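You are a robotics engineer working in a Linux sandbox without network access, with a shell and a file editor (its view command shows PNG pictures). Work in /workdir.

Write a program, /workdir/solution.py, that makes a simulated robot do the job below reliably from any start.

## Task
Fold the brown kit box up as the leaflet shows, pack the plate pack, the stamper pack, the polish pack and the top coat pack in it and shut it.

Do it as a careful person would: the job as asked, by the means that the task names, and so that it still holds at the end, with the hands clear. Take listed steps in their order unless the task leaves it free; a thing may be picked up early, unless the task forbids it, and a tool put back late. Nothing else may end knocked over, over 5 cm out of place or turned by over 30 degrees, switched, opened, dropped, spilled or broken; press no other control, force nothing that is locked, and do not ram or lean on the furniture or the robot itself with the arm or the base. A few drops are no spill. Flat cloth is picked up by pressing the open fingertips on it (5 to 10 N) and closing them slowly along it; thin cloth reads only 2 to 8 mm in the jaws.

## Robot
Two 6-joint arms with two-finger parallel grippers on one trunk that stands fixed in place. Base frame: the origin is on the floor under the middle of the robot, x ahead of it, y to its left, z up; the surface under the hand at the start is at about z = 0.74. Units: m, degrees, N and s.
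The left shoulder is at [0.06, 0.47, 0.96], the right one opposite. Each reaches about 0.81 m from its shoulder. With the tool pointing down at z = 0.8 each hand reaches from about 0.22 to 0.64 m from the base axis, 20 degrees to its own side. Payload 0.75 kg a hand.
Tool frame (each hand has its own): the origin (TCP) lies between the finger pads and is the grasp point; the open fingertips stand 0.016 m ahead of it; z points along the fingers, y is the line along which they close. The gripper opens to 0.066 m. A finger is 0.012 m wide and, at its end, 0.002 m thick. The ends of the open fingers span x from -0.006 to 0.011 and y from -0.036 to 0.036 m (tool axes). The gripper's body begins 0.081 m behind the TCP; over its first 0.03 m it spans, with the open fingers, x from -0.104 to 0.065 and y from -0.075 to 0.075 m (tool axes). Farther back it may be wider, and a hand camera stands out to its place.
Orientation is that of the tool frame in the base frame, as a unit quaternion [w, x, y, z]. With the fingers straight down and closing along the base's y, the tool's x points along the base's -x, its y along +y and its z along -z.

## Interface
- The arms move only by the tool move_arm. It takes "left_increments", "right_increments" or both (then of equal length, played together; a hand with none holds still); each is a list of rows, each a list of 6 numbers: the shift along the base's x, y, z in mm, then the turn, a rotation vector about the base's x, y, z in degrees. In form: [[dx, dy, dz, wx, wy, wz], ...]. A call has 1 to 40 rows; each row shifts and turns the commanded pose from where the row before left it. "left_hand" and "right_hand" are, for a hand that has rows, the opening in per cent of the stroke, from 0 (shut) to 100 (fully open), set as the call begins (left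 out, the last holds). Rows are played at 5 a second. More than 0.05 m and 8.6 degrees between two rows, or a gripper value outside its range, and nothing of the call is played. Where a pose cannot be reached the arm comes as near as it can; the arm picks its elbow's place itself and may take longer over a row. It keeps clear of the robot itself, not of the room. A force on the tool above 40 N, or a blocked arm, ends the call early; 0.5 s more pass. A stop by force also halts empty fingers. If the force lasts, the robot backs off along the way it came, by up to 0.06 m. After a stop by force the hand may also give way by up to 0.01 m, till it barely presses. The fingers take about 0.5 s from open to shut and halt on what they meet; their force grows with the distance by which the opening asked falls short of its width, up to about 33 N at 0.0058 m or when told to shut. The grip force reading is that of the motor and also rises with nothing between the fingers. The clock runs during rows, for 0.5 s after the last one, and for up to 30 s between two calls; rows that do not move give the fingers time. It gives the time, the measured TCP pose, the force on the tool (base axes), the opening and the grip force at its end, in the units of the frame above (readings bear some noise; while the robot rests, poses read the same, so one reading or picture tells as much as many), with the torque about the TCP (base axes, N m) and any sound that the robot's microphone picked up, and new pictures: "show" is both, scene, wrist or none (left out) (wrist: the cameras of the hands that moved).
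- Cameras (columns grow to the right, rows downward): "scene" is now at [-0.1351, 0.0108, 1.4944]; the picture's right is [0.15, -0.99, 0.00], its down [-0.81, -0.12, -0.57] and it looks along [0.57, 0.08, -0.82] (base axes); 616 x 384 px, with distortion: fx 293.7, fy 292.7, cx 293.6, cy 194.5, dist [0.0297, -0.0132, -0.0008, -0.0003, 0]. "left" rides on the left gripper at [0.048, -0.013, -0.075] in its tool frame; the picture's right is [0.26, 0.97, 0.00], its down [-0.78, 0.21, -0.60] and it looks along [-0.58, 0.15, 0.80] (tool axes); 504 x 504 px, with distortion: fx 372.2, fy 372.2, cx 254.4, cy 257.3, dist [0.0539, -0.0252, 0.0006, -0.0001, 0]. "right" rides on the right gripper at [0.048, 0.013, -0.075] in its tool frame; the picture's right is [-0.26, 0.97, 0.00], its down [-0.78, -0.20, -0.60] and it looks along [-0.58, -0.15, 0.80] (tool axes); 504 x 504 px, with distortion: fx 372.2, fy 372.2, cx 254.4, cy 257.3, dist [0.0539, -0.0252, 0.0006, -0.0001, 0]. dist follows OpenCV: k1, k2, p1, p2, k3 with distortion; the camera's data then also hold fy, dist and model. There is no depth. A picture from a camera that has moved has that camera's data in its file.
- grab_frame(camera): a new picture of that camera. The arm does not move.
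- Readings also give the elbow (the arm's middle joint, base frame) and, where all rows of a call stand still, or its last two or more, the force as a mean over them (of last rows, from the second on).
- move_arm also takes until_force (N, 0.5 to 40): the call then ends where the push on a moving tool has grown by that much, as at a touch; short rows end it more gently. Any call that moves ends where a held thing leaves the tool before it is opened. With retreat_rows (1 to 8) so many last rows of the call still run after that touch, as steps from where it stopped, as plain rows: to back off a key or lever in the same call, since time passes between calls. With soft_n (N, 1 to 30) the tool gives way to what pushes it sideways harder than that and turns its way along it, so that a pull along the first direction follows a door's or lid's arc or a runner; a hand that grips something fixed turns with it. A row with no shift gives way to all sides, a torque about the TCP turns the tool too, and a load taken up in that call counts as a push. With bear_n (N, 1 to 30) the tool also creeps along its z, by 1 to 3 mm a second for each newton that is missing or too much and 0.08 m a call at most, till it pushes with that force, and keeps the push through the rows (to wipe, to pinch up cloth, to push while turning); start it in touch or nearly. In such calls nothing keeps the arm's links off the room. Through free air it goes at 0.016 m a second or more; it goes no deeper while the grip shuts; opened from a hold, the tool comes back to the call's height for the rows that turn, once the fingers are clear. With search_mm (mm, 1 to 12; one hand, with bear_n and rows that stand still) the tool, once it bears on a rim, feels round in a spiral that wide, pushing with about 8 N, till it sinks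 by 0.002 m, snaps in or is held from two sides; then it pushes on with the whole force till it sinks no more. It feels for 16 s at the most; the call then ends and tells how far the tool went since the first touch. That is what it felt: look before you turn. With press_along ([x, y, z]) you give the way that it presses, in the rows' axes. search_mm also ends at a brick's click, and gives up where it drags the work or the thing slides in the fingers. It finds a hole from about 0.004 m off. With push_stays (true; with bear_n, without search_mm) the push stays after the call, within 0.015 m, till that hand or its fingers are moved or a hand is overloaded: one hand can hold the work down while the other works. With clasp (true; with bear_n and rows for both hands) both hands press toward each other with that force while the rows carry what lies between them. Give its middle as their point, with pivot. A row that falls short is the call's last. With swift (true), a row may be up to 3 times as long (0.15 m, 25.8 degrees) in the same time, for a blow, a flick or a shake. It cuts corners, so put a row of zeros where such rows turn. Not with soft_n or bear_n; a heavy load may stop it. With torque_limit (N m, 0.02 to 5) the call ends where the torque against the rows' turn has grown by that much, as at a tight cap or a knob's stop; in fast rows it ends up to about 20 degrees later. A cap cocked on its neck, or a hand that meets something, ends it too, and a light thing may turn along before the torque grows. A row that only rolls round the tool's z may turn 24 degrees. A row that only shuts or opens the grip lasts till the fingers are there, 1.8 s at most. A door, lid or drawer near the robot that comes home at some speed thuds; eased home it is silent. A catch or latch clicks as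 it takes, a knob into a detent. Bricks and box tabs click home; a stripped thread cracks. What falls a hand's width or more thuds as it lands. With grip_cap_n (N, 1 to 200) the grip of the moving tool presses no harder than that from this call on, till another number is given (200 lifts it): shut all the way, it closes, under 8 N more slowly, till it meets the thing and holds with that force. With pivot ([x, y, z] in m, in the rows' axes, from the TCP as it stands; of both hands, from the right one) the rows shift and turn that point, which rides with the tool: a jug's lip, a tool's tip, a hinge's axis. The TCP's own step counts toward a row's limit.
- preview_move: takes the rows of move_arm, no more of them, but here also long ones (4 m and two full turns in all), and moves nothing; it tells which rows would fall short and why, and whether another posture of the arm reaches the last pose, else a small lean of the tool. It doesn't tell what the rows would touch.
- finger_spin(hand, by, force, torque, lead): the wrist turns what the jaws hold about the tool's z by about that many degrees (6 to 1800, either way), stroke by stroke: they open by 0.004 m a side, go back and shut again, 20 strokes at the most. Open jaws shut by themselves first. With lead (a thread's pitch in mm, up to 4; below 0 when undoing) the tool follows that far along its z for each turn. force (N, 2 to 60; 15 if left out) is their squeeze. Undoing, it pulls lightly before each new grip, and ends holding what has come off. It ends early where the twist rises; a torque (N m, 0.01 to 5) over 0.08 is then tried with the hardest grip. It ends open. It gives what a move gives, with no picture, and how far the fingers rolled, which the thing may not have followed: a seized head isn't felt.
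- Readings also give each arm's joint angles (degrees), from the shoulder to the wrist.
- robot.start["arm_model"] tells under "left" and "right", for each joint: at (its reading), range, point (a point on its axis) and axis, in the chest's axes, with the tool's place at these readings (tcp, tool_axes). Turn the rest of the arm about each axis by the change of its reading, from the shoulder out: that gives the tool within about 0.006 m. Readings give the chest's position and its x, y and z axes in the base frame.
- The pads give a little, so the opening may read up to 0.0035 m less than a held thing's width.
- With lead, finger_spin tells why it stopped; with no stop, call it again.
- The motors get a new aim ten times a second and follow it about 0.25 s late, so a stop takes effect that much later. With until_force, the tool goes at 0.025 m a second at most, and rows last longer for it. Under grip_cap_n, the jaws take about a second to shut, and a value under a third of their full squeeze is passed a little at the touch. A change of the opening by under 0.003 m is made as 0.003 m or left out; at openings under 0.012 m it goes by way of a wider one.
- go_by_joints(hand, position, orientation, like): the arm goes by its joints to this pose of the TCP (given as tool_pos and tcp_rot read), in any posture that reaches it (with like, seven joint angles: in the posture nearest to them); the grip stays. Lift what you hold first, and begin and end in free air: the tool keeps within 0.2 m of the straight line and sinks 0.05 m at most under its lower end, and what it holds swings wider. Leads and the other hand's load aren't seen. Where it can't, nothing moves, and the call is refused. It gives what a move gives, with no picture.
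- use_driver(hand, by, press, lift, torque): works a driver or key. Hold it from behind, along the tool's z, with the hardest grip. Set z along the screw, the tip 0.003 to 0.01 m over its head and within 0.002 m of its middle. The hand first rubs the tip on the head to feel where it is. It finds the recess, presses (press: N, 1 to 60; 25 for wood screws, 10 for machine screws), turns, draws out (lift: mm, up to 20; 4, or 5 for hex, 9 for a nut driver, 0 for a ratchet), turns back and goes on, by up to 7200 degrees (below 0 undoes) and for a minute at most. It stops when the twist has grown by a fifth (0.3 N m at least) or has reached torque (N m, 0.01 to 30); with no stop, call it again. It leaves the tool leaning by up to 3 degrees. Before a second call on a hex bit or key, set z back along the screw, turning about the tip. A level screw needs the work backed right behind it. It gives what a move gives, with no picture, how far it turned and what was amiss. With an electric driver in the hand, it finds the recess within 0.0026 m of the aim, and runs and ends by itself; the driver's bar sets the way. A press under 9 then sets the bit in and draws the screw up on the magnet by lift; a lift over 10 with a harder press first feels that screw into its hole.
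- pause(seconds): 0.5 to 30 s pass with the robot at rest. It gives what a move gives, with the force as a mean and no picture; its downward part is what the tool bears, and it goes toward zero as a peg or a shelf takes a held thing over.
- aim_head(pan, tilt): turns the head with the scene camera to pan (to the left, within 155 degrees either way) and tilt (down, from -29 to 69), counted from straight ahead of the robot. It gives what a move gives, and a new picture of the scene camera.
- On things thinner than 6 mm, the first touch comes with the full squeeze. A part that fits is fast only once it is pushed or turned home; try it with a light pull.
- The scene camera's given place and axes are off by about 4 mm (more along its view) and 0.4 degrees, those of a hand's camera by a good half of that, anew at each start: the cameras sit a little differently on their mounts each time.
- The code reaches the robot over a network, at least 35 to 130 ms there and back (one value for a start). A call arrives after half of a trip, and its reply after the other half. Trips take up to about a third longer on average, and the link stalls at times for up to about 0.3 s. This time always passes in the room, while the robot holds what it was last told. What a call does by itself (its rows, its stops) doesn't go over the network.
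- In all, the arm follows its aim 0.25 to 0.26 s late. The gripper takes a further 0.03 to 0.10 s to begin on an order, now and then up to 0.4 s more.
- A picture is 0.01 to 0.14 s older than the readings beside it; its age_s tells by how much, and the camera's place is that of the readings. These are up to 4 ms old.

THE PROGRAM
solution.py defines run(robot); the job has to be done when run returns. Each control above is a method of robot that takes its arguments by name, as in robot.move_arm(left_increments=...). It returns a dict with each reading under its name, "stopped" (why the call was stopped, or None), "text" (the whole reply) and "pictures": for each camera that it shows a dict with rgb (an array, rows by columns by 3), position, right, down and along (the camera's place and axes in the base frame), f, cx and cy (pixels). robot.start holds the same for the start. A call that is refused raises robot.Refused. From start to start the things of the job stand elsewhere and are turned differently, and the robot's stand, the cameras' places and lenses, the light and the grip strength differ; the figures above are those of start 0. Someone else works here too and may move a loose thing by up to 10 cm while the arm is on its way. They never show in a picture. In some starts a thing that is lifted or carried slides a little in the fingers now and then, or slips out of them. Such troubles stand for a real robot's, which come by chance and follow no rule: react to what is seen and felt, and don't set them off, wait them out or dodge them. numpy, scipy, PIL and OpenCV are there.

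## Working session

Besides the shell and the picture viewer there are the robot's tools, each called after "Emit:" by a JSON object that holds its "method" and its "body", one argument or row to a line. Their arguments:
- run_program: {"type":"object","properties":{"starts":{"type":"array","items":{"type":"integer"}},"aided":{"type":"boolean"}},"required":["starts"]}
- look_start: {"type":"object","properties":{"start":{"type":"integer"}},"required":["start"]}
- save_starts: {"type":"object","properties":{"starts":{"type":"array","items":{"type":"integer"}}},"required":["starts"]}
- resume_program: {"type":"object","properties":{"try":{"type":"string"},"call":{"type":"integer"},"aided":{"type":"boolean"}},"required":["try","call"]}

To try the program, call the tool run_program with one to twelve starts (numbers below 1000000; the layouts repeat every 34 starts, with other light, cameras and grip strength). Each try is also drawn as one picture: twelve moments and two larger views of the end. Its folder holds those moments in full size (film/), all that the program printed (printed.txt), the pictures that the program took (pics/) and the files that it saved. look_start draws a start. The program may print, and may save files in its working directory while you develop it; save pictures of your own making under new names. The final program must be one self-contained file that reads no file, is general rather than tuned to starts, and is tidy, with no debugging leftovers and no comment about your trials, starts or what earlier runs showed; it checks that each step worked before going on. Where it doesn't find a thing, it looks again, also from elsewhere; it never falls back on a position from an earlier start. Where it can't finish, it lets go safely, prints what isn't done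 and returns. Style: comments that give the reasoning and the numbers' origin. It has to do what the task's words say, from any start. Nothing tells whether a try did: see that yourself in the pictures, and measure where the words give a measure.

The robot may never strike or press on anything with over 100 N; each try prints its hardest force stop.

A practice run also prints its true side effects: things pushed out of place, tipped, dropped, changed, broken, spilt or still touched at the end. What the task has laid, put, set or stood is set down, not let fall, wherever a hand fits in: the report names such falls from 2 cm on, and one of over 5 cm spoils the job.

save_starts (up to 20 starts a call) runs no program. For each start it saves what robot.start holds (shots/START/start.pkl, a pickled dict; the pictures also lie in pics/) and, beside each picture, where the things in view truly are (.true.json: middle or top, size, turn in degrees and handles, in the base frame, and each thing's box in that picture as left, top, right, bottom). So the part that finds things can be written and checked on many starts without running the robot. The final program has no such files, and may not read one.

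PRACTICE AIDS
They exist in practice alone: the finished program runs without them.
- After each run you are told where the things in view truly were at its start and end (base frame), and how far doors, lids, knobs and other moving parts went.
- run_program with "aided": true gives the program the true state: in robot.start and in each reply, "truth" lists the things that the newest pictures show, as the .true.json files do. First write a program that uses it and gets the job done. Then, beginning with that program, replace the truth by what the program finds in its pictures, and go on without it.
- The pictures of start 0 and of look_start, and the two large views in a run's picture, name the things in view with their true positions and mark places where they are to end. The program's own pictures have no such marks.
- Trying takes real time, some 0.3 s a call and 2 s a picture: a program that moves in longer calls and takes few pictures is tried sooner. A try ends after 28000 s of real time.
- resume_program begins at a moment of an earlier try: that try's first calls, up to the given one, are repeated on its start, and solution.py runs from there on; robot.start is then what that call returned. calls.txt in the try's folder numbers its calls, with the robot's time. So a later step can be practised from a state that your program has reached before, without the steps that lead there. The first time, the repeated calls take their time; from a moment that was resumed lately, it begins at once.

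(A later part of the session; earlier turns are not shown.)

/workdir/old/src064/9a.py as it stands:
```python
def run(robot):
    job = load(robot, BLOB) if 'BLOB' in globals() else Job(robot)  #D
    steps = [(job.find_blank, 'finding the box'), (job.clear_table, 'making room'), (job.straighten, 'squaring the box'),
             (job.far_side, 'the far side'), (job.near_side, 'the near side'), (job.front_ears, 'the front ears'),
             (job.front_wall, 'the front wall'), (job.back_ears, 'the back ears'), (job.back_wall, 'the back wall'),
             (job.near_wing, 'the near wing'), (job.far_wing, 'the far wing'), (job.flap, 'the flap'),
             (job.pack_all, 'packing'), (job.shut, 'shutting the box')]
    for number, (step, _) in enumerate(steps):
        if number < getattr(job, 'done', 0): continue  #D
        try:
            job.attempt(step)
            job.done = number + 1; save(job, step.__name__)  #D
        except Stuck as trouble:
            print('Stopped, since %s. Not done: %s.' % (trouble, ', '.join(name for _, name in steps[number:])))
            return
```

```bash
cd /workdir && cat src/5hand.py
```

```text
# ---------------------------------------------------------------- handling the blank
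DOWN = frame(-Z, -U)
SLIDE = 12      # N on the blank while it is slid, enough to keep both fingers down
HOLD = 23       # N on the blank, which the table then holds with a fifth of that
MOST_FORCE = 28  # N in the reading, which the joints' friction swells; the robot stops at 40


def leaning(toward, lean, aside=np.zeros(3), slant=0):
    """Fingers down, their tips leading by `lean` degrees one way and `slant` another."""
    along = toward * np.sin(rad(lean)) - Z * np.cos(rad(lean))
    return along * np.cos(rad(slant)) + aside * np.sin(rad(slant))


def reaching(hand, *places):
    """Axes that lean outward just enough to reach these places, the camera toward the arm."""
    away = [(place - shoulder(hand.side)) * [1, 1, 0] for place in places]
    heading = unit(sum(map(unit, away)))
    lean = np.arcsin(np.clip((max(map(norm, away)) - 0.5) / 0.216, 0, 0.7))
    return frame(leaning(heading, deg(lean)), -heading)


def within_reach(hand, place, axes):
    """A pose in free air, drawn toward the shoulder if the arm is too short for it."""
    inward = unit((shoulder(hand.side) - place) * [1, 1, 0])
    poses = [(place + inward * shift, axes) for shift in np.arange(0, 0.08, 0.004)]
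    return next((pose for pose in poses if hand.joints_for(*pose) is not None), poses[0])


class Work:
    """Looking at the box and the basic ways of touching it."""

    def __init__(self, robot):
        self.rig = Rig(robot)
        self.box = None
        self.shapes = [{}]  # the sets of crease angles between which a picture has to decide
        self.edge = 0.0     # x of the table's near edge
        self.pins = {}      # the point of the box that a hand presses on

    def find_blank(self):
        """Find the flat box. F is the hand by its front wall, L the one by its lid."""
        self.park(*self.rig.hands.values())
        for pan in (0, 20, -20, None):
            picture = self.rig.picture('scene')
            view = View(picture)
            self.white = table_colour(view)
            score, _, x, y, yaw = search(view, self.white, Box(0.4, 0, 0, 1), rad(np.arange(0, 360, 4)))
            if score > 0.55:
                break
            if pan is None:
                raise Stuck('the flat box is not in sight')
            self.rig.take(self.rig.robot.aim_head(pan=pan, tilt=55))
        self.box = Box(x, y, (yaw + np.pi / 2) % np.pi - np.pi / 2, 1 if np.cos(yaw) > 0 else -1)
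        self.survey = Survey(self.rig, self.box)
        self.survey.see('scene', picture, reach=6)
        names = ('left', 'right') if self.box.mirror < 0 else ('right', 'left')
        self.F, self.L = (self.rig.hands[name] for name in names)
        self.calibrate()
        self.find_table_edge()

    def park(self, *hands):
        """Wait high and to the side, where the head sees the whole table."""
        self.lift(*hands)
        self.rig.swing({hand: (np.array([0.27, 0.52 * hand.side, 0.99]), DOWN) for hand in hands},
                       opening={hand: STROKE for hand in hands})

    def calibrate(self):
        """Views of the blank from three sides tell each arm's offsets."""
        for hand in (self.F, self.L):
            for x, y, z, heading, lean in ((0.33, 0.22, 0.92, 25, 10), (0.4, 0.2, 0.88, 85, 0),
                                           (0.47, 0.14, 0.87, 140, 10)):
                axes = turn(Z * -hand.side * rad(heading)) @ turn(V * rad(lean)) @ DOWN
                self.rig.swing({hand: (np.array([x, y * hand.side, z]), axes)}, rest=2)
                self.expect_box()
                self.look(hand, reach=60)
            self.park(hand)

    def find_table_edge(self):
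        view = self.survey.view('scene', self.rig.picture('scene'))[0]
        grid = table_grid(0.004)[:, 75:300]
        table = sample(cardness(view, self.white), view.project(grid)) < -0.5
        # The edge runs along y; things on it only hide the table, so most columns tell it.
        runs = cv2.erode(table.astype(np.uint8), np.ones((5, 1)), anchor=(0, 0))
        self.edge = np.percentile(grid[runs.argmax(axis=0), 0, 0][runs.any(axis=0)], 30)

    def look(self, hand=None, creases=None, reach=14, skip=()):
        camera = hand.name if hand else 'scene'
        return self.survey.see(camera, self.rig.picture(camera), creases, reach if hand else min(reach, 6), skip)

    def look_from_end(self, hand, skip=()):
        """From above the hand's own end of the base, where both corners stand out against the table."""
        out = V if hand is self.L else -V
        self.use(hand)
        self.approach(hand, self.box.pose(out * 190 + 135 * Z, -Z, out), STROKE)
        self.survey.loosen(3, 1.5)
        self.look(hand, reach=20, skip=skip)

    def measure(self, name, angles, hand=None):
        """A crease's angle: the one of those given whose outline best matches the picture, refined."""
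        camera = hand.name if hand else 'scene'
        picture = self.rig.picture(camera)
        view = self.survey.view(camera, picture)[0]
        moving = carried_by(name)
        pixels = np.mgrid[2:view.level.shape[1]:2 + 3 * bool(hand), 2:view.level.shape[0]:2 + 3 * bool(hand)]
        pixels = pixels.reshape(2, -1).T.astype(float)
        rays, seen = view.rays(pixels), sample(cardness(view, self.white), pixels)
        to_crease = self.box.world(self.box.on(name, np.r_[PANELS[name][1], 0])) - view.place
        over_table = view.place[0] + rays[:, 0] * (view.place[2] - TABLE) / np.maximum(-rays[:, 2], 1e-6) > self.edge
        keep = (seen != 0) & over_table & (norm(np.cross(rays, to_crease), axis=1) < 0.3 * norm(rays, axis=1))
        rays, seen = rays[keep], seen[keep]
        keep = np.isinf(meets(self.box, view.place, rays, [other for other in PANELS if other not in moving]))
        scores = []
        for self.box.angle[name] in angles:
            scores.append(seen[keep] @ np.isfinite(meets(self.box, view.place, rays[keep], moving)))
        self.box.angle[name] = float(angles[int(np.argmax(scores))])
        self.survey.see(camera, picture, {name: 4.0}, 14 if hand else 6)
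        note(self, 'measured ' + name)  #D
        return self.box.angle[name]

    def tip(self, hand):
        return self.box.local(hand.pose()[0])

    def use(self, hand, gap=0.0, toward=None, axes=None):
        """Give paths for the middle of the fingertips, or for the finger on one side."""
        hand.spot = FINGERTIP
        if toward is not None:
            hand.spot = FINGERTIP + V * np.sign(axes[:, 1] @ self.box.axes @ toward) * (gap / 2 + 0.001)

    def approach(self, hand, pose, gap, height=130):
        here, axes = hand.pose(hand.goal)
        z = TABLE + height / 1000
        if here[2] < z - 0.005:
            self.rig.move({hand: [within_reach(hand, np.r_[here[:2], z], axes)]}, speed=0.15, rest=0)
        self.rig.swing({hand: within_reach(hand, np.r_[pose[0][:2], max(z, pose[0][2])], pose[1])}, opening={hand: gap})
        self.rig.settle(hand, pose, speed=0.15)

    def feel_down(self, hand, pose, depths):
        """Step down by so many mm from a pose till the tool stays behind; whether it did."""
        for depth in depths:
            self.rig.move({hand: [(pose[0] - depth / 1000 * Z, pose[1])]}, speed=0.03, free=False)
            if hand.pose()[0][2] - hand.pose(hand.goal)[0][2] > 0.0025:
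                return True
        return False

    def land(self, hand, pose, height):
        """Lower the fingertip on something so many mm thick, which also tells the arm's height."""
        corner = 5 * abs(pose[1][2, 0])
        if not self.feel_down(hand, (np.r_[pose[0][:2], TABLE + (height + corner) / 1000], pose[1]), (3, 5.5, 8, 10.5, 13)):
            raise Stuck('the %s hand found nothing to rest on' % hand.name)
        if abs(off := self.tip(hand)[2] - height - corner) > 4: print('    landed', hand.name, round(off, 1))  #D
        self.survey.touched(hand, height)
        return self.tip(hand)[2]

    def bear(self, hand, force):
        """Press down with a force, in steps, and with less if the reading comes too near the robot's limit."""
        place, axes = hand.pose(hand.goal)
        level = hand.joints_for(np.r_[place[:2], max(place[2], hand.pose()[0][2] - 0.002)], axes)
        hand.goal = hand.goal if level is None else level
        for most in (min(force, 12), force)[:1 + (force > 12)]:
            self.rig.play({hand: [hand.goal] * 2}, free=False,
                          push={hand: -Z * min(most, MOST_FORCE - hand.force - hand.push[2] + 8 * (most <= 12))})
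        if hand.force > MOST_FORCE + 3: print('    bear', hand.name, hand.push[2], hand.force)  #D

    def press(self, hand, point, axes):
        """Set both open fingers on the card, so that it cannot turn under them."""
        place = self.box.world(point)
        self.lift(hand, height=30)
        self.use(hand)
        self.approach(hand, within_reach(hand, np.r_[place[:2], TABLE + 0.075], axes), STROKE)
        self.expect_box()
        self.rig.settle(hand, (place + 0.015 * Z, axes), speed=0.15)
        self.expect_box()
        self.land(hand, (place, axes), max(CARD, point[2]))
        self.pins[hand.name] = point

    def pinch(self, hand):
        """Shut the fingers; whether they hold card. It reads 0.6 to 2 mm, and empty fingers 0.3 at most."""
        self.rig.play({hand: [hand.goal]}, free=False, opening={hand: 0}, rest=8, grip_cap_n=15)
        if hand.gap < 0.0008: print('    gap', round(hand.gap * 1000, 1))  #D
        return hand.gap > 0.00045

    def release(self, hand, gap=STROKE):
        self.rig.play({hand: [hand.goal]}, free=False, opening={hand: gap}, rest=3, grip_cap_n=200)

    def brace(self, hand, force):
        self.rig.play({hand: [hand.goal]}, free=False, rest=0, push={hand: self.box.axes @ force + Z * hand.push[2]})

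    def lift(self, *hands, height=130):
        poses = {hand: hand.pose(hand.goal) for hand in hands if hand.pose(hand.goal)[0][2] < TABLE + height / 1000 - 0.005}
        for hand in hands:
            self.pins.pop(hand.name, None)
        if poses:
            self.rig.move({hand: [within_reach(hand, place + 0.012 * Z, axes)] for hand, (place, axes) in poses.items()},
                          speed=0.04, free=False, rest=0)
            self.rig.move({hand: [within_reach(hand, np.r_[place[:2], TABLE + height / 1000], axes)]
                           for hand, (place, axes) in poses.items()}, speed=0.15)

    def let_go(self):
        """After a mishap: open the fingers, go straight up and out of the way."""
        for hand in self.rig.hands.values():
            for step in (lambda: self.rig.play({hand: [hand.goal]}, free=False, opening={hand: max(hand.gap, 0.03)},
                                               rest=3, grip_cap_n=200),
                         lambda: self.lift(hand), lambda: self.park(hand)):
                try:
                    step()
                except Stuck:
                    continue

    def slide(self, hands, x, y, yaw=0.0):
        """Slide the box under the fingers that press on it; whether it has got there."""
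        box, goal = self.box, np.array([x, y, yaw])
        force = SLIDE if len(hands) == 1 else 0.7 * SLIDE
        for tried in range(3):
            start, paths, push = np.array([box.x, box.y, box.yaw]), {}, {}
            if norm((goal - start) * [1, 1, 0.2]) < 0.01 or (tried and len(hands) == 1 and abs(yaw - box.yaw) > rad(9)):
                break
            for hand in hands:
                self.bear(hand, force)
                place, axes = hand.pose(hand.goal)
                paths[hand] = [(Box(*way, box.mirror).world(box.local(place)), turn(Z * (way[2] - box.yaw)) @ axes)
                               for way in np.linspace(start, goal, 5)[1:]]
                # The table holds back with a good quarter of the force.
                push[hand] = force * (0.28 * unit(paths[hand][-1][0] - place + 1e-6) - Z)
            self.rig.move(paths, speed=0.06, spin=20, free=False, push=push, rest=2)
            self.rig.play({hand: [hand.goal] for hand in hands}, free=False, rest=0, push={hand: -force * Z for hand in hands})
            box.x, box.y, box.yaw = goal
            self.find_box()
        return norm([x - box.x, y - box.y]) < 0.025 and abs(yaw - box.yaw) < rad(6)

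    def square(self, x, y):
        """Slide the box to a place and square to the robot with both hands, far apart on it."""
        box = self.box
        for hand, point in ((self.F, (0, -20 if box.angle['far side'] else -120, 0)), (self.L, (0, 220, 0))):
            self.press(hand, point, reaching(hand, box.world(point), Box(x, y, 0, box.mirror).world(point)))
        arrived = self.slide((self.F, self.L), x, y)
        self.park(self.F, self.L)
        if not arrived:
            raise Stuck('the box does not slide into place')

    def search_box(self, picture, turns, bonus):
        view = self.survey.view('scene', picture)[0]
        return search(view, self.white, self.box, self.box.yaw + rad(np.arange(-turns, turns + 1, 3)), self.edge, bonus)

    def expect_box(self):
        score, _, x, y, yaw = self.search_box(self.rig.picture('scene'), 39, 0.06)
        if norm([x - self.box.x, y - self.box.y, 0.15 * (yaw - self.box.yaw)]) > 0.02:
            note(self, 'moved? %.2f %.3f %.3f %.0f' % (score, x, y, deg(yaw)))  #D
            raise Stuck('the box has been moved')

    def find_box(self, turns=30):
        """Search the whole table for the box, in each of the shapes that it may have."""
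        picture, matches = self.rig.picture('scene'), []
        for shape in self.shapes:
            self.box.angle.update(shape)
            matches.append(self.search_box(picture, turns, 0.0))
        best = np.argmax([match[1] for match in matches])
        score, _, *place = matches[best]
        if score < 0.4:
            raise Stuck('the box is not in sight')
        self.box.angle.update(self.shapes[best])
        self.box.x, self.box.y, self.box.yaw = place
        if len(matches) > 1: note(self, 'shapes %s' % (np.array(matches)[:, 1] / 100).round())  #D
        self.survey.loosen(6, 3)
        self.survey.see('scene', picture, reach=6)
        if score < .5: note(self, 'found %.2f' % score)  #D

    def hold(self, hand, point, lean=None, camera_side=None, to=None, force=HOLD):
        """Pin the box at a point, after sliding it square to a place: x, and y toward the front hand."""
        def pin():
            if self.pins.get(hand.name) != point:
                self.press(hand, point, self.tilted(hand, lean, camera_side) if lean else reaching(hand, self.box.world(point)))

        if to is not None:
            to = to[0], to[1] * self.F.side
            # A box that stands far askew, or turns under one hand, takes both.
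            if abs(self.box.yaw) < rad(15):
                pin()
            if abs(self.box.yaw) >= rad(15) or not self.slide((hand,), *to):
                note(self, 'squaring')  #D
                self.park(self.F, self.L)
                self.square(*to)
        pin()
        self.bear(hand, force)

    def tilted(self, hand, lean, camera_side):
        """Axes for holding: the tips lead toward the other hand, and the jaws open along u."""
        return self.box.pose(Z, leaning(V if hand is self.F else -V, lean), camera_side)[1]

    def edge_poses(self, edge, inward, aside, slant, camera_side):
        """Poses by depth past an edge, height and lean, with the jaws opening across the edge."""
        def at(depth, z, lean):
            along = leaning(inward, lean, aside, slant)
            x = np.cross(inward * np.cos(rad(lean)) + Z * np.sin(rad(lean)), along)
            return self.box.pose(np.r_[edge, 0] + inward * depth + Z * z, along, x * np.sign(x @ camera_side))
        return at

    def pry(self, hand, at, inward, force, width, top):
        """Lift a flat panel's edge to the height `top` with the pad of the finger that stands outside it.

        Friction alone lifts it the first 2 mm, and the crease keeps about half of that.
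        On a second pass the slanted pad gets under the edge and carries it up.
        """
        rig, way = self.rig, self.box.axes @ inward

        def depth():
            return (hand.pose()[0] - at(0, 0, 8)[0]) @ way * 1000

        def raise_edge(edge, lean, height, unstuck=-np.inf):
            """Gives the heights ordered last and as the tip left the table, its depth then, and whether the edge still stops it."""
            rig.settle(hand, at(edge - 5, 6, lean), within=0.004, speed=0.03)
            floor = self.land(hand, at(edge - 5, 0, lean), 0)
            z = leaving = floor - 2.4
            met = now = depth()
            for _ in range(20):
                rig.move({hand: [at(edge, z, lean)]}, speed=0.015, free=False, rest=0, push={hand: way * force})
                note_pry(self, hand, at, inward)  #D
                # As the table lets go of the tip, the push slides it in. It is raised only once it has stopped.
                sliding, now = depth() > now + 0.8, depth()
                hand.give_way(waist=sliding)
                risen = self.tip(hand)[2] - floor
                leaving, met = z if risen < 0.6 else leaving, now if risen < 1.2 else met
                stopped = now < min(met + 3, 8)
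                if not stopped or (risen > height and not sliding):
                    break
                if not sliding:
                    # The joints' friction holds the tip down for some mm more; meanwhile the blank creeps.
                    z = max(z + (0.8 if risen > 0.3 else 1.2), unstuck - 1 if now > edge - 1 else z)
            note_pry(self, hand, at, inward, True)  #D
            return z, leaving, met, stopped

        edge = -0.5
        for _ in range(3):
            z, leaving, met, stopped = raise_edge(edge, 6, 1.9)
            if stopped:
                # Sinking while it lets go, the pad would wipe the edge flat again.
                rig.move({hand: [at(edge, z + 1.5, 6)]}, speed=0.003, free=False, push={hand: -0.5 * way})
                edge = met
                z = raise_edge(edge, 11, 0.3, leaving)[0]
                break
            edge = max(met, -2) if met < 7 else edge - 4
        # Friction creeps, so this lift is made in one go.
        ups = np.linspace(0, top, round(top / 6.3) + 1)[1:]
        ins = width - np.sqrt(width ** 2 - ups ** 2)
        rig.move({hand: [at(edge + step, z + up, np.interp(up, [6, 19, 38], [17, 20, 23])) for step, up in zip(ins, ups)]},
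                 speed=0.03, free=False, push={hand: hand.push})
        note_pry(self, hand, at, inward, 2)  #D

    def prying(self, hand, holder, name, at, out, width):
        """Lift a panel's edge to about 45 degrees, a little differently each time, till the caller is content."""
        for force in (2.3, 2.3, 2.8, 1.9, 2.5, 3.2):
            self.use(hand, STROKE, out, at(0, 0, 8)[1])
            self.approach(hand, at(-8, 50, 8), STROKE, height=100)
            self.survey.loosen(3, 1.5)
            self.look(hand, reach=20)
            self.brace(holder, 2 * out)
            if self.box.angle[name] < 15:
                self.pry(hand, at, -out, force, width, 0.72 * width)
            else:
                self.rig.move({hand: [at(-8, 5, 20), at(8, 5, 25), at(0.38 * width, 0.55 * width, 25)]}, speed=0.05, free=False)
                self.box.angle[name] = 0.0
            yield
        raise Stuck('the %s would not come up' % name)
```

```bash
cd /workdir && cat src/6fold.py
```

```text
# ---------------------------------------------------------------- folding
# A crease springs back to about 0.6 of the angle at which it was held for some seconds.
CREEP_TIME = 9
HEEL = np.array([-0.104, 0, -0.095])    # the corner of the gripper's body, in tool axes
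SEAT = (-68, -94.6)     # where on the front wall's crease the fingers work, so that the heel comes down within its length


class Folding(Work):
    """The leaflet's steps 2 to 10. One hand holds the box and slides it to where the other can work.

    The places, as x and as y toward the front hand, keep that hand clear of the robot's deck
    and of the leaflet, and the edge that it pries on the table.
    """

    def straighten(self):
        self.square(max(0.37, self.edge + 0.08), 0.1 * self.F.side)

    def fold_over(self, name, holder, hand, edge, aside, slant, camera_side, most, rest, force=1.5):
        """Pry a flat panel up, and hold it over at the angle `most`, from which it springs back to `rest`."""
        box, rig = self.box, self.rig
        crease, out = np.r_[PANELS[name][1], 0], PANELS[name][2]
        width = (np.r_[edge, 0] - crease) @ out
        at = self.edge_poses(edge, -out, aside, slant, camera_side)

        def arc(angle):
            c, s, radius = np.cos(rad(angle)), np.sin(rad(angle)), width * np.interp(angle, [50, 80], [0.82, 0.69])
            return at(width - radius * c - 2 * s, radius * s - 2 * c, np.interp(angle, [25, 155], [22, 35]))

        self.moving = carried_by(name)  #D
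        for _ in self.prying(hand, holder, name, at, out, width):
            # A push square to the panel makes up for the crease's, by which the soft arm would stay behind.
            for angles in np.split(np.linspace(58, most, 9), 3):
                rig.move({hand: [arc(angle) for angle in angles]}, speed=0.07, free=False, rest=0,
                         push={hand: box.axes @ fold(out, angles[-1]) @ Z * force})
            rig.wait(CREEP_TIME)
            rig.move({hand: [arc(angle) for angle in np.linspace(most, 0.7 * rest, 6)]}, speed=0.1, free=False)
            self.brace(holder, 0 * U)
            self.lift(hand)
            self.survey.loosen(4, 2)
            self.look(hand, reach=28, skip=carried_by(name))
            if self.measure(name, np.arange(0, 120, 5), hand) > 0.85 * rest:
                break
        box.angle[name] = rest
        self.moving = []  #D

    def take_edge(self, hand, holder, name, edge, height, lean):
        """Pry up the panel at either end of the blank and pinch it, 25 mm or so from its edge, at this height and lean."""
        out = PANELS[name][2]
        at = self.edge_poses(edge, -out, U, 0, -U)
        for _ in self.prying(hand, holder, name, at, out, (edge - np.array(PANELS[name][1])) @ out[:2]):
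            peek(self, 'pried')  #D
            self.rig.move({hand: [at(26, 29, 26)]}, speed=0.05, free=False, rest=0, push={hand: 0.5 * hand.push})
            self.brace(holder, 0 * U)
            # The hand follows the closing, so that the finger under the card stays where it is.
            for gap in (STROKE, 0.046, 0.026, 0.006):
                self.use(hand, gap, out, at(0, 0, 8)[1])
                self.rig.move({hand: [at(32, height, lean)]}, speed=0.05, free=False, rest=0, opening={hand: gap})
            self.use(hand)
            if self.pinch(hand):
                peek(self, 'pinched')  #D
                return
            self.lift(hand, height=60)
            self.release(hand)

    def far_side(self):
        # The holder stands nearly in line with the push, so that the blank doesn't turn.
        self.hold(self.L, (-75, 15, 0), to=(max(0.37, self.edge + 0.08), 0.1))
        self.fold_over('far side', self.L, self.F, (143.2, -20), V, 25, -V, 155, 82)
        self.park(self.F, self.L)

    def near_side(self):
        self.hold(self.F, (28, -60, 0), 28, -V, (max(0.45, self.edge + 0.18), 0.1))
        self.fold_over('near side', self.F, self.L, (-143.2, 20), -V, 25, V, 155, 82)
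        self.park(self.F, self.L)

    def ears(self, hand, wall, most):
        """Swing each ear round in the slot between the fingers, which also keeps its side upright."""
        box, rig = self.box, self.rig
        out = V if wall == 'back' else -V
        names = {'far %s ear' % wall: U, 'near %s ear' % wall: -U}

        def at(across, angle, height=32):
            along = out * np.cos(rad(angle)) - across * np.sin(rad(angle))
            crease = across * (93 if wall == 'front' else 91) + out * 92.1
            # Which way the camera faces is set by the range of the wrist's roll.
            return box.pose(crease + along * 46 + height * Z, leaning(-out, 10), along * across[0])

        def catch(across):
            """The angle at which the fingers find the ear. It is in line with its side unless an earlier try has moved it."""
            for angle in (0, 55, 100):
                self.approach(hand, at(across, angle), 0.05, height=85)
                if self.pinch(hand):
                    return angle
                self.release(hand, 0.03)
            raise Stuck('a %s ear is not between the fingers' % wall)

        self.look_from_end(hand, skip=names)
        for name, across in names.items():
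            if box.angle[name] > 45:
                continue
            self.moving = [name, PANELS[name][0]]  #D
            start = catch(across)
            self.release(hand, 0.005)
            rig.move({hand: [at(across, angle) for angle in np.linspace(start, most, 12)]}, speed=0.05, free=False)
            rig.wait(CREEP_TIME)
            rig.move({hand: [at(across, angle) for angle in np.linspace(most, 96, 6)]}, speed=0.06, free=False)
            if not self.pinch(hand):
                raise Stuck('the %s slipped out of the fingers' % name)
            # Pressed to the floor, the ear draws its side upright, which then springs back the less.
            rig.move({hand: [at(across, 96, 23)]}, speed=0.02, free=False, rest=8)
            peek(self, 'nudged')  #D
            self.release(hand, 0.03)
            self.lift(hand, height=85)
            box.angle[name] = 90.0
            peek(self, 'ear')  #D

    def hold_for_front(self):
        self.hold(self.L, (0, 75, 0), 34, -V, (max(0.42, self.edge + 0.12), 0.1))

    def front_ears(self):
        self.hold_for_front()
        self.ears(self.F, 'front', 155)

    def crease_top(self):
        """Crease the wall top while the front wall still lies on the table, then lift the wall a little.

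        The upright wall has no stop behind it, and would give before this crease does. Of the
        two creases 5 mm apart, a push along the table makes the lower one take the bend.
        """
        F, rig, box = self.F, self.rig, self.box
        at = self.edge_poses((0, 0), V, U, 0, -U)
        self.moving = carried_by('front')  #D
        self.take_edge(F, self.L, 'top', (0, -201), 24, 52)
        # The front wall has come up by as much as lays the inner wall between the fingertips.
        placings = [box.placing('inner', {'front': front, 'top': 28 - front, 'inner': 10}) for front in range(25)]
        held = min(((self.tip(F) - shift) @ matrix for matrix, shift in placings), key=lambda flat: abs(flat[2] - CARD / 2))
        print('    held', held)  #D

        def carry(front, top, inner):
            return at(*box.on('inner', held, {'front': front, 'top': top, 'inner': inner})[1:], 90 - front - top - inner)

        self.brace(self.L, -3.5 * V)
        rig.move({F: [carry(8, top, 10) for top in (25, 40, 56, 74)]}, speed=0.03, spin=15, free=False, push={F: box.axes @ V * 4})
        rig.wait(CREEP_TIME - 2)
        peek(self, 'held')  #D
        box.angle['top'] = 42.0
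        rig.move({F: [carry(8, 55, 5)]}, speed=0.04, free=False, rest=0)
        self.brace(self.L, 0 * V)
        rig.move({F: [carry(front, 45, 3) for front in (18, 32, 45, 58)]}, speed=0.04, free=False, rest=8)
        peek(self, 'lifted')  #D
        rig.move({F: [carry(44, 42, 3), carry(30, 42, 3)]}, speed=0.04, free=False)
        if not self.pinch(F):
            raise Stuck('the inner wall slipped out of the fingers')
        self.release(F)
        peek(self, 'dropped')  #D
        box.angle['front'] = 26.0

    def raise_front(self):
        """Get one finger behind the wall and push it up to the ears."""
        F, rig, box = self.F, self.rig, self.box
        at = self.edge_poses(SEAT, V, U, 0, -U)

        def behind(angle, radius, lean):
            c, s = np.cos(rad(angle)), np.sin(rad(angle))
            return at(-radius * c - 2 * s, radius * s - 2 * c, lean)

        self.use(F, STROKE, -V, at(0, 0, 0)[1])
        if self.tip(F)[2] > 90:
            self.approach(F, at(-75, 45, 35), STROKE)
        rig.move({F: [at(-75, 45, 35), at(-62, 14, 50), behind(24, 43, 58)]}, speed=0.04, free=False)
        # Leaning far over, the fingers let the inner wall pass under the leading one.
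        rig.move({F: [behind(45, 43, 65), behind(68, 43, 67), behind(82, 42, 66)]}, speed=0.04, free=False, rest=4,
                 push={F: box.axes @ V})
        up = self.measure('front', np.arange(0, 100, 5)) > 60
        box.angle['front'] = 50.0 if up else 26.0
        if not up:
            raise Stuck('the front wall did not come up')

    def close_top(self):
        """The leading finger folds the inner wall over and down, while the other keeps the front wall upright.

        Past upright the wall would throw the ears inward, so the push is trimmed to keep the fingers where it stands.
        """
        F, rig, box = self.F, self.rig, self.box
        at = self.edge_poses(SEAT, V, U, 0, -U)
        self.use(F)

        def step(angle, force):
            radius = np.interp(angle, [45, 65, 90, 120], [46, 40, 35, 33])
            behind = np.array([-0.75, np.interp(angle, [90, 120, 150, 160], [40, 33, 24, 22])])
            across = np.array([radius * np.sin(rad(angle)) + 4 * (angle > 100), 53 + radius * np.cos(rad(angle))]) - behind
            pose = at(*(behind + across / 2), deg(np.arctan2(across[1], across[0])))
            rig.move({F: [pose]}, speed=0.04, free=False, opening={F: norm(across) / 1000}, push={F: box.axes @ V * force})
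            miss = self.tip(F) - box.local(pose[0])
            if miss[2] > 12:
                raise Stuck('the inner wall does not go down')
            return miss[1]

        step(32, 0.8)
        upright, force = step(32, 1.6) - 1.8, 0.9
        for angle, ease in zip((32, 45, 55, 65, 77, 90, 102, 115, 130, 145, 160), (0, 0.1, 0.4, 0.3) + (0,) * 7):
            force -= ease
            for _ in range(3):
                miss = step(angle, force) - upright
                force = np.clip(force - miss / 4, -2, 3)
                if abs(miss) < 0.8 or angle > 110:
                    break
            if angle in (32, 55, 77, 102, 130, 160): peek(self, 'to %d f%.1f' % (angle, force))  #D

    def seat_tabs(self):
        """Pinched low, the tabs stand over their slots. The hand then tilts till its heel presses the wall top down."""
        F, rig = self.F, self.rig

        def at(depth, height, slant=0):
            return self.edge_poses(SEAT, V, -U, slant, -U)(depth, height, 0)

        rig.move({F: [at(8, 8)]}, speed=0.02, free=False, opening={F: 0.022})
        for _ in range(5):
            # The tabs scrape the floor on their way, so the fingers rise as they shut, to let the inner wall ride up.
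            rig.move({F: [at(3, 8), at(2.3, 16)]}, speed=0.006, free=False, opening={F: 0}, rest=4, grip_cap_n=18)
            peek(self, 'pinched %.1f %s' % (F.gap * 1000, self.tip(F)))  #D
            if F.gap < 0.0075:
                break
            rig.move({F: [at(4, 8)]}, speed=0.02, free=False, opening={F: F.gap + 0.003})
        if not 0.004 < F.gap < 0.0075:
            raise Stuck('the walls do not close round the ears')
        rig.move({F: [at(2.3, 12), at(2.3, 12, 32)]}, spin=15, free=False, opening={F: 0}, grip_cap_n=6)
        peek(self, 'tilted F%.0f' % F.force)  #D
        F.spot = HEEL
        for force in (6, 11, 16, 20):
            if F.force < MOST_FORCE - 2:
                rig.play({F: [F.goal] * 2}, free=False, push={F: -force * Z}, rest=4)
                peek(self, 'press %d heel %s F%.0f' % (force, self.tip(F), F.force))  #D
        rig.play({F: [F.goal]}, free=False)
        self.use(F)
        self.release(F, 0.03)
        self.lift(F)

    def front_wall(self):
        box = self.box
        self.hold_for_front()
        if box.angle['front'] < 15:
            self.crease_top()
        else:
            self.look_from_end(self.F, skip=carried_by('front'))
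        self.raise_front()
        self.close_top()
        self.seat_tabs()
        self.park(self.F)
        # With the tabs out, the front wall falls back to about 52 degrees.
        box.angle.update(top=89.5, inner=89.5)
        if self.measure('front', np.arange(40, 95, 5)) < 75:
            box.angle.update(front=52.0, top=50.0, inner=45.0)
            raise Stuck('the tabs did not click home')
        box.angle.update({name: 89.5 for name in ('front', 'far side', 'near side')})
        self.moving = []  #D

    def hold_wall(self):
        """Hold the tray by its front wall's top. Pressed hard or drawn outward there, it would tip."""
        self.hold(self.F, (0, -91, 53.6), 25, V, force=13)
        self.brace(self.F, 1.2 * V)

    def hold_floor(self, to=None):
        self.hold(self.F, (0, -35, 0), 10, V, to)

    def back_ears(self):
        self.park(self.L)
        self.hold_floor((max(0.4, self.edge + 0.08), 0.02))
        self.hold_wall()
        self.ears(self.L, 'back', 160)
        self.park(self.F, self.L)

    def on_lid(self, back, lid, along, lean):
        """A fingertip on the lid's outer face, so many mm from its crease, at these angles of back wall and lid."""
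        point = self.box.on('lid', (0, 146.7 + along, -1), {'back': back, 'lid': lid})
        return self.edge_poses((0, 94.6), -V, U, 0, -U)(94.6 - point[1], point[2], lean)

    def on_flap(self, back, lid, flap):
        """The fingertips on the flap and along it, at these angles of the three creases."""
        point = self.box.on('flap', (0, 347, 0), {'back': back, 'lid': lid, 'flap': flap})
        return self.edge_poses((0, 94.6), -V, U, 0, -U)(94.6 - point[1], point[2], 90 - back - lid - flap)

    def hold_lid(self, y):
        self.hold(self.F, (-15, 170, 0), 22, V, (max(0.37, self.edge + 0.08), y))

    def back_wall(self):
        """Stand the back wall up against the ears, with the flap for a handle, then lay the lid down again.

        Wings and flap can only be creased while the table backs the lid.
        """
        F, L, box, rig = self.F, self.L, self.box, self.rig
        self.hold_floor((max(0.37, self.edge + 0.08), 0.08))
        self.hold_lid(0.08)
        self.moving = carried_by('back')  #D
        self.take_edge(L, F, 'flap', (0, 373), 16, 35)
        box.angle['flap'] = 28.0
        self.hold_floor()
        # The lid's crease gives by some 8 degrees, so the way goes that much beyond upright.
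        way = [self.on_flap(back, 0, np.interp(back, [0, 25, 95], [55, 45, -22])) for back in np.linspace(0, 95, 11)]
        rig.move({L: way}, speed=0.1, free=False, rest=5)
        upright = self.measure('back', np.arange(0, 110, 5)) > 70
        box.angle['back'] = 0.0
        rig.move({L: way[::-1]}, speed=0.1, free=False)
        rig.wait(CREEP_TIME)
        peek(self, 'down')  #D
        self.release(L)
        self.lift(L)
        if not upright:
            raise Stuck('the back wall did not come up')
        self.press(L, (0, 305, 0), self.tilted(L, 20, -V))
        self.slide((F, L), max(0.43, self.edge + 0.16), 0.18 * F.side)
        self.lift(F)

    def near_wing(self):
        self.hold(self.L, (0, 305, 0), 20, -V, (max(0.43, self.edge + 0.16), 0.18))
        self.fold_over('near wing', self.L, self.F, (-130, 215), V, 15, -V, 165, 91)
        self.park(self.F, self.L)

    def far_wing(self):
        self.hold_lid(0.13)
        self.fold_over('far wing', self.F, self.L, (130, 270), -V, 25, V, 165, 91)

    def flap(self):
        """The flap is left short of upright: its spring against the inner wall is what keeps the box shut."""
        self.hold_lid(0.13)
        self.fold_over('flap', self.F, self.L, (0, 373), U, 0, -U, 120, 70, force=0)
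        self.park(self.F, self.L)
```

```bash
cd /workdir && cat src/7pack.py src/8truth.py src/9a.py
```

```text
# ---------------------------------------------------------------- packing and shutting
GRIP = 9        # N on a pack, which is a light carton
ASIDE = 0.54    # m to the side, past the reach of the flat blank and of the fingers at its ends
# Each pack's place in the box: mm ahead of its middle, mm to the robot's left, and its turn.
# This leaves room for the fingers between the packs, and for wings and flap along the walls.
BERTHS = {'plate': (0, -32, 0), 'stamper': (-46, 38, 90), 'polish': (46, 38, 90), 'top coat': (0, 38, 90)}


class Job(Folding):
    def spot_pack(self, name, hand=None):
        """The pack's x, y and yaw if a camera has the whole of it in view, else None."""
        camera = hand.name if hand else 'scene'
        found = find_pack(self.survey.view(camera, self.rig.picture(camera))[0], self.white, name)
        note_pack(self, camera, name, found)  #D
        return found[0] if found and found[1] < (2.5 if hand else 3.5) else None

    def locate(self, name):
        """Look for a pack from the head, then with each hand's camera over its half of the table."""
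        where = self.spot_pack(name)
        for hand in (self.F, self.L):
            if where is None:
                for x, y in ((0.36, 0.1), (0.3, 0.28), (0.5, 0.28), (0.5, 0.5), (0.3, 0.5)):
                    self.rig.swing({hand: (np.array([x, y * hand.side, 0.96]), turn(V * rad(20)) @ DOWN)}, rest=2)
                    where = self.spot_pack(name, hand)
                    if where is not None:
                        break
                self.park(hand)
        if where is None:
            raise Stuck('the %s pack is not in sight' % name)
        return where

    def over(self, hand, where, height, back=0):
        """The fingertips so many mm over a pack's place and back toward the camera's side, closing across the pack."""
        place, lengthwise = np.r_[where[:2], TABLE + height / 1000], turn(Z * where[2]) @ U
        away = (place - shoulder(hand.side)) * [1, 1, 0]
        lengthwise *= -np.sign(lengthwise @ away)
        place = place + lengthwise * back / 1000
        # Pointing straight down, the tool reaches 0.57 m from the shoulder; beyond that it has to lean.
        lean = np.arcsin(np.clip((norm((place - shoulder(hand.side))[:2]) - 0.565) / 0.216, 0, 0.7))
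        return place, frame(leaning(unit(away), deg(lean)), lengthwise)

    def pick(self, hand, name, where):
        """Shut the fingers on a pack and give its place; None if it is no longer there."""
        rig, (_, width, height) = self.rig, PACKS[name][0]
        self.use(hand)
        self.approach(hand, self.over(hand, where, 110, 70), STROKE)
        where = self.spot_pack(name, hand)
        if where is None:
            return None
        # A last look from close by, in case somebody has moved it meanwhile.
        self.approach(hand, self.over(hand, where, 65, 25), STROKE, height=65)
        closer = self.spot_pack(name, hand)
        if closer is None or norm(closer[:2] - where[:2]) > 0.015:
            return None
        closer[2] = where[2]
        rig.settle(hand, self.over(hand, closer, height + 12), opening={hand: min(STROKE, width / 1000 + 0.024)})
        rig.move({hand: [self.over(hand, closer, height - 14)]}, speed=0.05, free=False)
        rig.play({hand: [hand.goal]}, free=False, opening={hand: 0}, rest=7, grip_cap_n=GRIP)
        return closer

    def carry(self, name, where, goal, clearance):
        """Move a pack, its underside so many mm over the table. The caller looks whether it has arrived."""
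        rig, (_, width, height) = self.rig, PACKS[name][0]
        hand = rig.hands['left' if where[1] > 0 else 'right']

        def holds():
            if abs(hand.gap * 1000 - width) > 4: print('    gap', name, round(hand.gap * 1000, 1))  #D
            return abs(hand.gap * 1000 - width) < 7

        def bring(place):
            rig.settle(hand, self.over(hand, place, height - 14 + clearance), speed=0.12, spin=50)
            if place is goal:
                self.expect_box()
            if holds():
                # It may have slid down in the fingers, so the last 9 mm are felt for.
                self.feel_down(hand, self.over(hand, place, height - 14), np.arange(-9, 7, 3))

        where = self.pick(hand, name, where)
        if where is not None:
            try:
                if holds():
                    self.lift(hand, height=height - 14 + clearance)
                    bring(goal)
            except Stuck:
                bring(where)
                raise
            finally:
                rig.play({hand: [hand.goal]}, free=False, opening={hand: min(STROKE, max(hand.gap, width / 1000) + 0.008)},
                         rest=2, grip_cap_n=200)
        self.park(hand)

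    def clear_table(self):
        """Set the packs aside by the table's ends, since the box needs the room, and some lie on it."""
        for _ in range(12):
            places = {name: self.locate(name) for name in PACKS}
            inmost = {name: np.abs(pack_corners(name, *where)[:, 1]).min() for name, where in places.items()}
            name = min(inmost, key=inmost.get)
            if inmost[name] > ASIDE - 0.06:
                self.find_box()
                return
            where = places.pop(name)
            spots = [np.array([x, np.sign(where[1]) * ASIDE, 0]) for x in np.arange(max(0.33, self.edge + 0.09), 0.6, 0.02)]
            self.carry(name, where, max(spots, key=lambda spot: min(
                0.14, *(norm((spot - other)[:2]) for other in places.values()))), 38)
        raise Stuck('the %s pack could not be set aside' % name)

    def pack(self, name):
        box, (u, y, yaw) = self.box, BERTHS[name]
        for _ in range(6):
            self.find_box()
            where = self.locate(name)
            # The wings hang 87 mm from the middle, and the flap's edge swings in to about 82.
            if np.abs(box.local(pack_corners(name, *where))[:, :2]).max() < 81:
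                if _: peek(self, 'packed %s %s' % (name, true_pack(self, name)))  #D
                return
            self.carry(name, where, np.r_[box.world((u, y * box.mirror, 0))[:2], box.yaw + rad(yaw)], 72)
        raise Stuck('the %s pack would not go in' % name)

    def pack_all(self):
        """The tray goes to the middle, where both hands reach into it pointing down."""
        if norm([self.box.x - max(0.36, self.edge + 0.085), self.box.y, 0.1 * self.box.yaw]) > 0.02:
            self.hold_floor((max(0.36, self.edge + 0.085), 0.0))
            self.park(self.F, self.L)
        # The second round only looks whether each still lies there.
        for name in 2 * list(PACKS):
            self.pack(name)

    def crease_lid(self):
        """Bent by its flap, the lid stays up far enough for the fingers to get under it."""
        L, box, rig = self.L, self.box, self.rig
        place, axes = self.on_flap(0, box.angle['lid'], 70)
        self.approach(L, (place - 0.04 * axes[:, 2], axes), 0.04)
        rig.move({L: [(place, axes)]}, speed=0.05, free=False)
        if not self.pinch(L):
            raise Stuck('the flap is not between the fingers')
        # A push toward the crease keeps the back wall on the table.
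        for lids in ((10, 20), (30, 40, 48)):
            rig.move({L: [self.on_flap(0, lid, 70 - 0.15 * lid) for lid in lids]}, speed=0.1, free=False,
                     push={L: box.axes @ fold(V, lids[1]) @ -V})
        peek(self, 'creased')  #D
        rig.wait(CREEP_TIME)
        rig.move({L: [self.on_flap(0, lid, 68) for lid in (38, 28, 17)]}, speed=0.1, free=False)
        self.release(L, 0.04)
        rig.move({L: [(L.pose(L.goal)[0] + 0.05 * Z, L.pose(L.goal)[1])]}, speed=0.1, free=False)

    def raise_lid(self):
        """Shut fingers get under the lid's end, and push the back wall upright."""
        L, box, rig = self.L, self.box, self.rig
        behind = self.edge_poses((0, 96), -V, U, 0, -U)
        self.hold_wall()
        self.moving = carried_by('back')  #D
        self.look_from_end(L)
        if box.angle['lid'] < 12:
            self.crease_lid()
        self.approach(L, behind(-280, 150, 20), 0, height=150)
        if self.measure('lid', np.arange(0, 50, 4)) < 9:
            raise Stuck('the lid does not stay up')
        rig.move({L: [behind(-262, 20, 48)]}, speed=0.1)
        # Until the back wall stands, a lid bent by over 45 degrees would run its wings into the ears.
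        # So the fingers slide down it as they push, which leaves its crease the shorter lever.
        rig.move({L: [self.on_lid(*step) for step in ((0, 6, 168, 50), (0, 18, 168, 60), (8, 24, 166, 68), (20, 28, 160, 68),
                                                      (32, 32, 145, 68), (45, 32, 105, 68), (58, 32, 60, 68), (72, 32, 30, 68))]},
                 speed=0.06, free=False)
        box.angle['lid'] = 38.0
        if self.measure('back', np.arange(0, 95, 5)) < 45:
            raise Stuck('the lid did not come up')
        rig.move({L: [self.on_lid(86, 32, 24, 68)]}, speed=0.04, free=False)

    def take_corner(self):
        """One finger goes behind the back wall and the other holds the lid about two thirds down."""
        L, rig = self.L, self.rig
        behind = self.edge_poses((0, 96), -V, U, 0, -U)
        self.use(L, STROKE, V, behind(0, 0, 66)[1])
        if not self.pins:
            self.approach(L, behind(-40, 70, 66), STROKE)
        # The finger goes down well clear of the wall, on which it would stick.
        rig.move({L: [behind(-11, 46, 67), behind(-11, 36, 64), behind(-10, 29, 54), behind(-9, 25, 45)]},
                 speed=0.04, free=False, opening={L: STROKE})
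        rig.move({L: [behind(-2, 25, 45)]}, speed=0.02, free=False, push={L: -Z})
        peek(self, 'corner %s' % self.tip(L))  #D

    def tuck_flap(self):
        """One finger takes the lid down by its end, the other bends the flap in past the front wall."""
        F, L, box, rig = self.F, self.L, self.box, self.rig
        at = self.edge_poses((0, 0), V, U, 0, -U)

        def go(v, z, lean, gap, force=0.0, down=0.0):
            """By the upper fingertip's place; gives how far that stays above it. The pushes make up for the arms' give."""
            middle = np.array([v, z]) - gap / 2 * np.array([np.cos(rad(lean)), np.sin(rad(lean))])
            rig.move({F: [at(*middle, lean)], L: [L.pose(L.goal)]}, speed=0.04, free=False, opening={F: (gap - 2) / 1000},
                     push={F: box.axes @ V * force - down * Z, L: box.axes @ V * -0.7 * force - Z})
            if z in (113, 100, 79, 66, 53): peek(self, 'at %d %d %s' % (v, z, self.tip(F)[1:] - middle))  #D
            return self.tip(F)[2] - middle[1]

        if self.pins.pop(F.name, None):
            rig.move({F: [(box.world(point), F.pose(F.goal)[1]) for point in ((0, -100, 66), (0, -150, 80))]}, speed=0.06, free=False)
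        self.use(F)
        self.approach(F, at(-56, 178, 12), STROKE, height=178)
        go(-22, 152, 12, 66)
        go(-34, 133, 12, 66)
        go(-46, 113, 12, 66)
        go(-52, 112, 19, 42, 0.3)
        go(-42, 100, 28, 40, 1.5)
        go(-45, 79, 30, 40, 1.5, 1)
        # The lower finger stays on the flap till its edge is deep inside. On the wall top, it would stop the lid 22 mm higher.
        if go(-48, 66, 12, 39, 1.0, 2.5) > 12:
            raise Stuck('the flap does not go in')
        go(-47, 62, 5, 66, down=2.5)
        go(-45, 53, 5, 66, down=2.5)
        rig.wait(CREEP_TIME)
        rig.move({F: [at(-78, 70, 5)], L: [(L.pose(L.goal)[0] + box.axes @ V * 0.015 + 0.01 * Z, L.pose(L.goal)[1])]},
                 speed=0.04, free=False)
        self.park(F, L)

    def shut(self):
        box = self.box
        # Left alone, the lid lies open, has fallen forward against its crease's spring, or is shut.
        self.shapes = [{'back': back, 'lid': lid} for back, lid in ((0, 2), (0, 18), (14, 25), (86, 50), (86, 65), (89, 90))]
        self.find_box()
        if box.angle['lid'] < 75:
            if box.angle['back'] < 60:
                self.raise_lid()
            self.take_corner()
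            self.tuck_flap()
            self.rig.wait(10)
            self.find_box()
        if box.angle['lid'] < 75:
            raise Stuck('the lid sprang open again')

    def attempt(self, step):
        """After a mishap the hands go clear, the box is looked for anew and the step begins again."""
        for tries_left in (3, 2, 1, 0):
            try:
                if tries_left < 3 and self.box:
                    self.find_box(turns=39)
                return step()
            except Stuck as trouble:
                print('STUCK', trouble); peek(self, 'stuck'); self.rig.picture('left'); self.rig.picture('right')  #D
                self.let_go()
                if not tries_left:
                    raise



import pickle, builtins, time
np.set_printoptions(precision=1,suppress=True,linewidth=200)
def print(*a): builtins.print(*a,file=open("out.txt","a"))
TRUE={}
def log_reply(rig,r):
    pickle.dump([(n,h.q,h.order,h.goal,h.heading,h.push,r[n+'_contact_force'],r[n+'_wrist_torque'],h.hanging(h.q)-h.sag) for n,h in rig.hands.items()],open('joints.pkl','ab'))
    builtins.print(rig.calls,round(r['clock'],1),*[f"{n[0]} {(h.pose()[0]*1000).round(1)} g{((h.pose(h.goal)[0]-h.pose()[0])*1000).round(1)} p{h.push.round(1)} f{felt(h).round(1)} F{r[n+'_contact_force']} gap{h.gap*1000:.1f} {r[n+'_finger_force']}" for n,h in rig.hands.items()],file=open('trace.txt','a'))
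    for l in r['text'].split('\n'):
        if l and not l.startswith(('clock','left_','right_','chest','head pan','stops so far','left joints allow','right joints allow')): print('   ',rig.calls,l[:160])
    log_truth(r)
def log_truth(r):
    if r.get('truth'): TRUE.update({t['name'].replace('brown kit box ',''):t for t in r['truth']}); TRUE['seen']={t['name'].replace('brown kit box ','') for t in r['truth']}
def tname(box,n):
    a,b=('right','left') if box.mirror>0 else ('left','right')
    return {'front':'front wall','top':'wall top','inner':'inner wall','back':'back wall','flap':'lid flap'}.get(n,n.replace('far',a).replace('near',b).replace('wing','lid wing'))
def true_angle(box,n): return TRUE.get(tname(box,n),{}).get('now',0)
def short(n): return ''.join(w[0] for w in n.split()) if ' ' in n else n
def log_fit(s,camera,fit):
    if fit.count<30 or fit.strain>4.5: print('   ',s.rig.calls,'fit',camera,fit.count,round(fit.share,2),'strain',round(fit.strain,1))
LAST={}
def note(job,tag):
    box=job.box; b=TRUE.get('brown kit box'); o=''
    if b: o=f"{b['centre'][0]*1000:.0f} {b['centre'][1]*1000:.0f} {(b['yaw']+90)%180-90:.0f}"+(f" t{b['tilt']}" if b['tilt'] else '')
    print(job.rig.calls,*([f"{job.rig.reply['clock']:.0f}s"] if 'SAVE' in tag else []),tag,' '.join(f"{short(n)}={a:.0f}"+(f"/{true_angle(box,n):.0f}" if b and abs(a-true_angle(box,n))>.5 else '')+('' if tname(box,n) in TRUE.get('seen',()) or not b else '?') for n,a in box.angle.items() if max(abs(a-LAST.get(n,(0,0))[0]),abs(true_angle(box,n)-LAST.get(n,(0,0))[1]))>(.7 if n=='front' else 1.5) and not LAST.update({n:(a,true_angle(box,n))})),*([] if LAST.get('o')==(o:=f'| {box.x*1000:.0f} {box.y*1000:.0f} {deg(box.yaw):.0f} / '+o) else [o])); LAST['o']=o
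def save(job,tag):
    job.rig.picture('scene'); job.rig.wait(.5); note(job,'SAVE '+tag); r=job.rig.robot; rep=job.rig.reply; job.rig.robot=job.rig.reply=None
    def plain(o):
        if isinstance(o,Hand): return ('H',o.name)
        return o
    d=dict(job={k:v for k,v in job.__dict__.items() if k not in('rig','box','survey','F','L')},box=job.box.__dict__,calls=job.rig.calls,hands={n:h.__dict__ for n,h in job.rig.hands.items()},survey={k:v for k,v in job.survey.__dict__.items() if k not in('rig','box')},true=TRUE)
    pickle.dump(d,open(tag+'.pkl','wb')); job.rig.robot,job.rig.reply=r,rep
def load(robot,blob):
    import base64,zlib
    d=pickle.loads(zlib.decompress(base64.b64decode(blob))); job=Job.__new__(Job); job.shapes=[{}]; job.__dict__.update(d['job']); TRUE.update(d['true'])
    job.rig=Rig(robot); job.rig.reply=robot.start; job.rig.calls=d['calls']; job.box=Box(0,0,0,1); job.box.__dict__.update(d['box'])
    for n,h in d['hands'].items(): job.rig.hands[n].__dict__.update(h)
    job.survey=Survey(job.rig,job.box); job.survey.__dict__.update(d['survey'])
    job.F,job.L=(job.rig.hands[n] for n in (('left','right') if job.box.mirror<0 else ('right','left')))
    return job

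PRY=[]
def note_pry(job,hand,at,inward,end=False):
    t=(hand.pose()[0]-at(0,0,8)[0])*1000@job.box.axes
    PRY.append(f'{t@inward:.1f},{t[2]:.1f}')
    if end: builtins.print(job.rig.calls,'pry',' '.join(PRY[:-1] or PRY),file=open('pry.txt','a')); PRY.clear()
def tag(t): pass

def felt(h):
    J=jacobian(h.side,h.q+h.offset,h.spot)[3:,3:5].T
    return np.linalg.lstsq(J,(STIFFNESS*(h.order+h.hanging(h.q)-h.q))[3:5],rcond=None)[0]
def peek(job,t):
    if job.box: job.rig.picture('scene'); note(job,t)
def true_pack(job,name):
    t=TRUE.get(name+' pack'); b=TRUE.get('brown kit box')
    if not t: return ''
    return f"{(np.array(t['centre'])-b['centre'])*1000} yaw {t['yaw']:.0f} t{t['tilt']}"
def note_pack(job,camera,name,found):
    t=TRUE.get(name+' pack')
    if found is None: print('   ',job.rig.calls,camera,name,'none')
    elif found[1]>(2.8 if camera=='scene' else 1): print('   ',job.rig.calls,camera,name,found[0][:2]*1000,round(deg(found[0][2])),'mis %.1f'%found[1],*([np.r_[(found[0][:2]-t['centre'][:2])*1000,(deg(found[0][2])-t['yaw']+90)%180-90]] if t else []))
def dump(job,name,view):
    v=copy.copy(view); v.rgb=v.rgb.astype(np.uint8); v.level=v.warmth=None
    pickle.dump((name,v.__dict__,job.box.__dict__,{n:true_angle(job.box,n) for n in job.box.angle},job.white),open('dump.pkl','ab'))
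def run(robot):
    job = load(robot, BLOB) if robot.start['clock'] > 1 else Job(robot)  #D
    steps = [(job.find_blank, 'finding the box'), (job.clear_table, 'making room'), (job.straighten, 'squaring the box'),
             (job.far_side, 'the far side'), (job.near_side, 'the near side'), (job.front_ears, 'the front ears'),
             (job.front_wall, 'the front wall'), (job.back_ears, 'the back ears'), (job.back_wall, 'the back wall'),
             (job.near_wing, 'the near wing'), (job.far_wing, 'the far wing'), (job.flap, 'the flap'),
             (job.pack_all, 'packing'), (job.shut, 'shutting the box')]
    for number, (step, _) in enumerate(steps):
        if number < getattr(job, 'done', 0): continue  #D
        try:
            job.attempt(step)
            job.done = number + 1; save(job, step.__name__)  #D
        except Stuck as trouble:
            print('Stopped, since %s. Not done: %s.' % (trouble, ', '.join(name for _, name in steps[number:])))
            return
```

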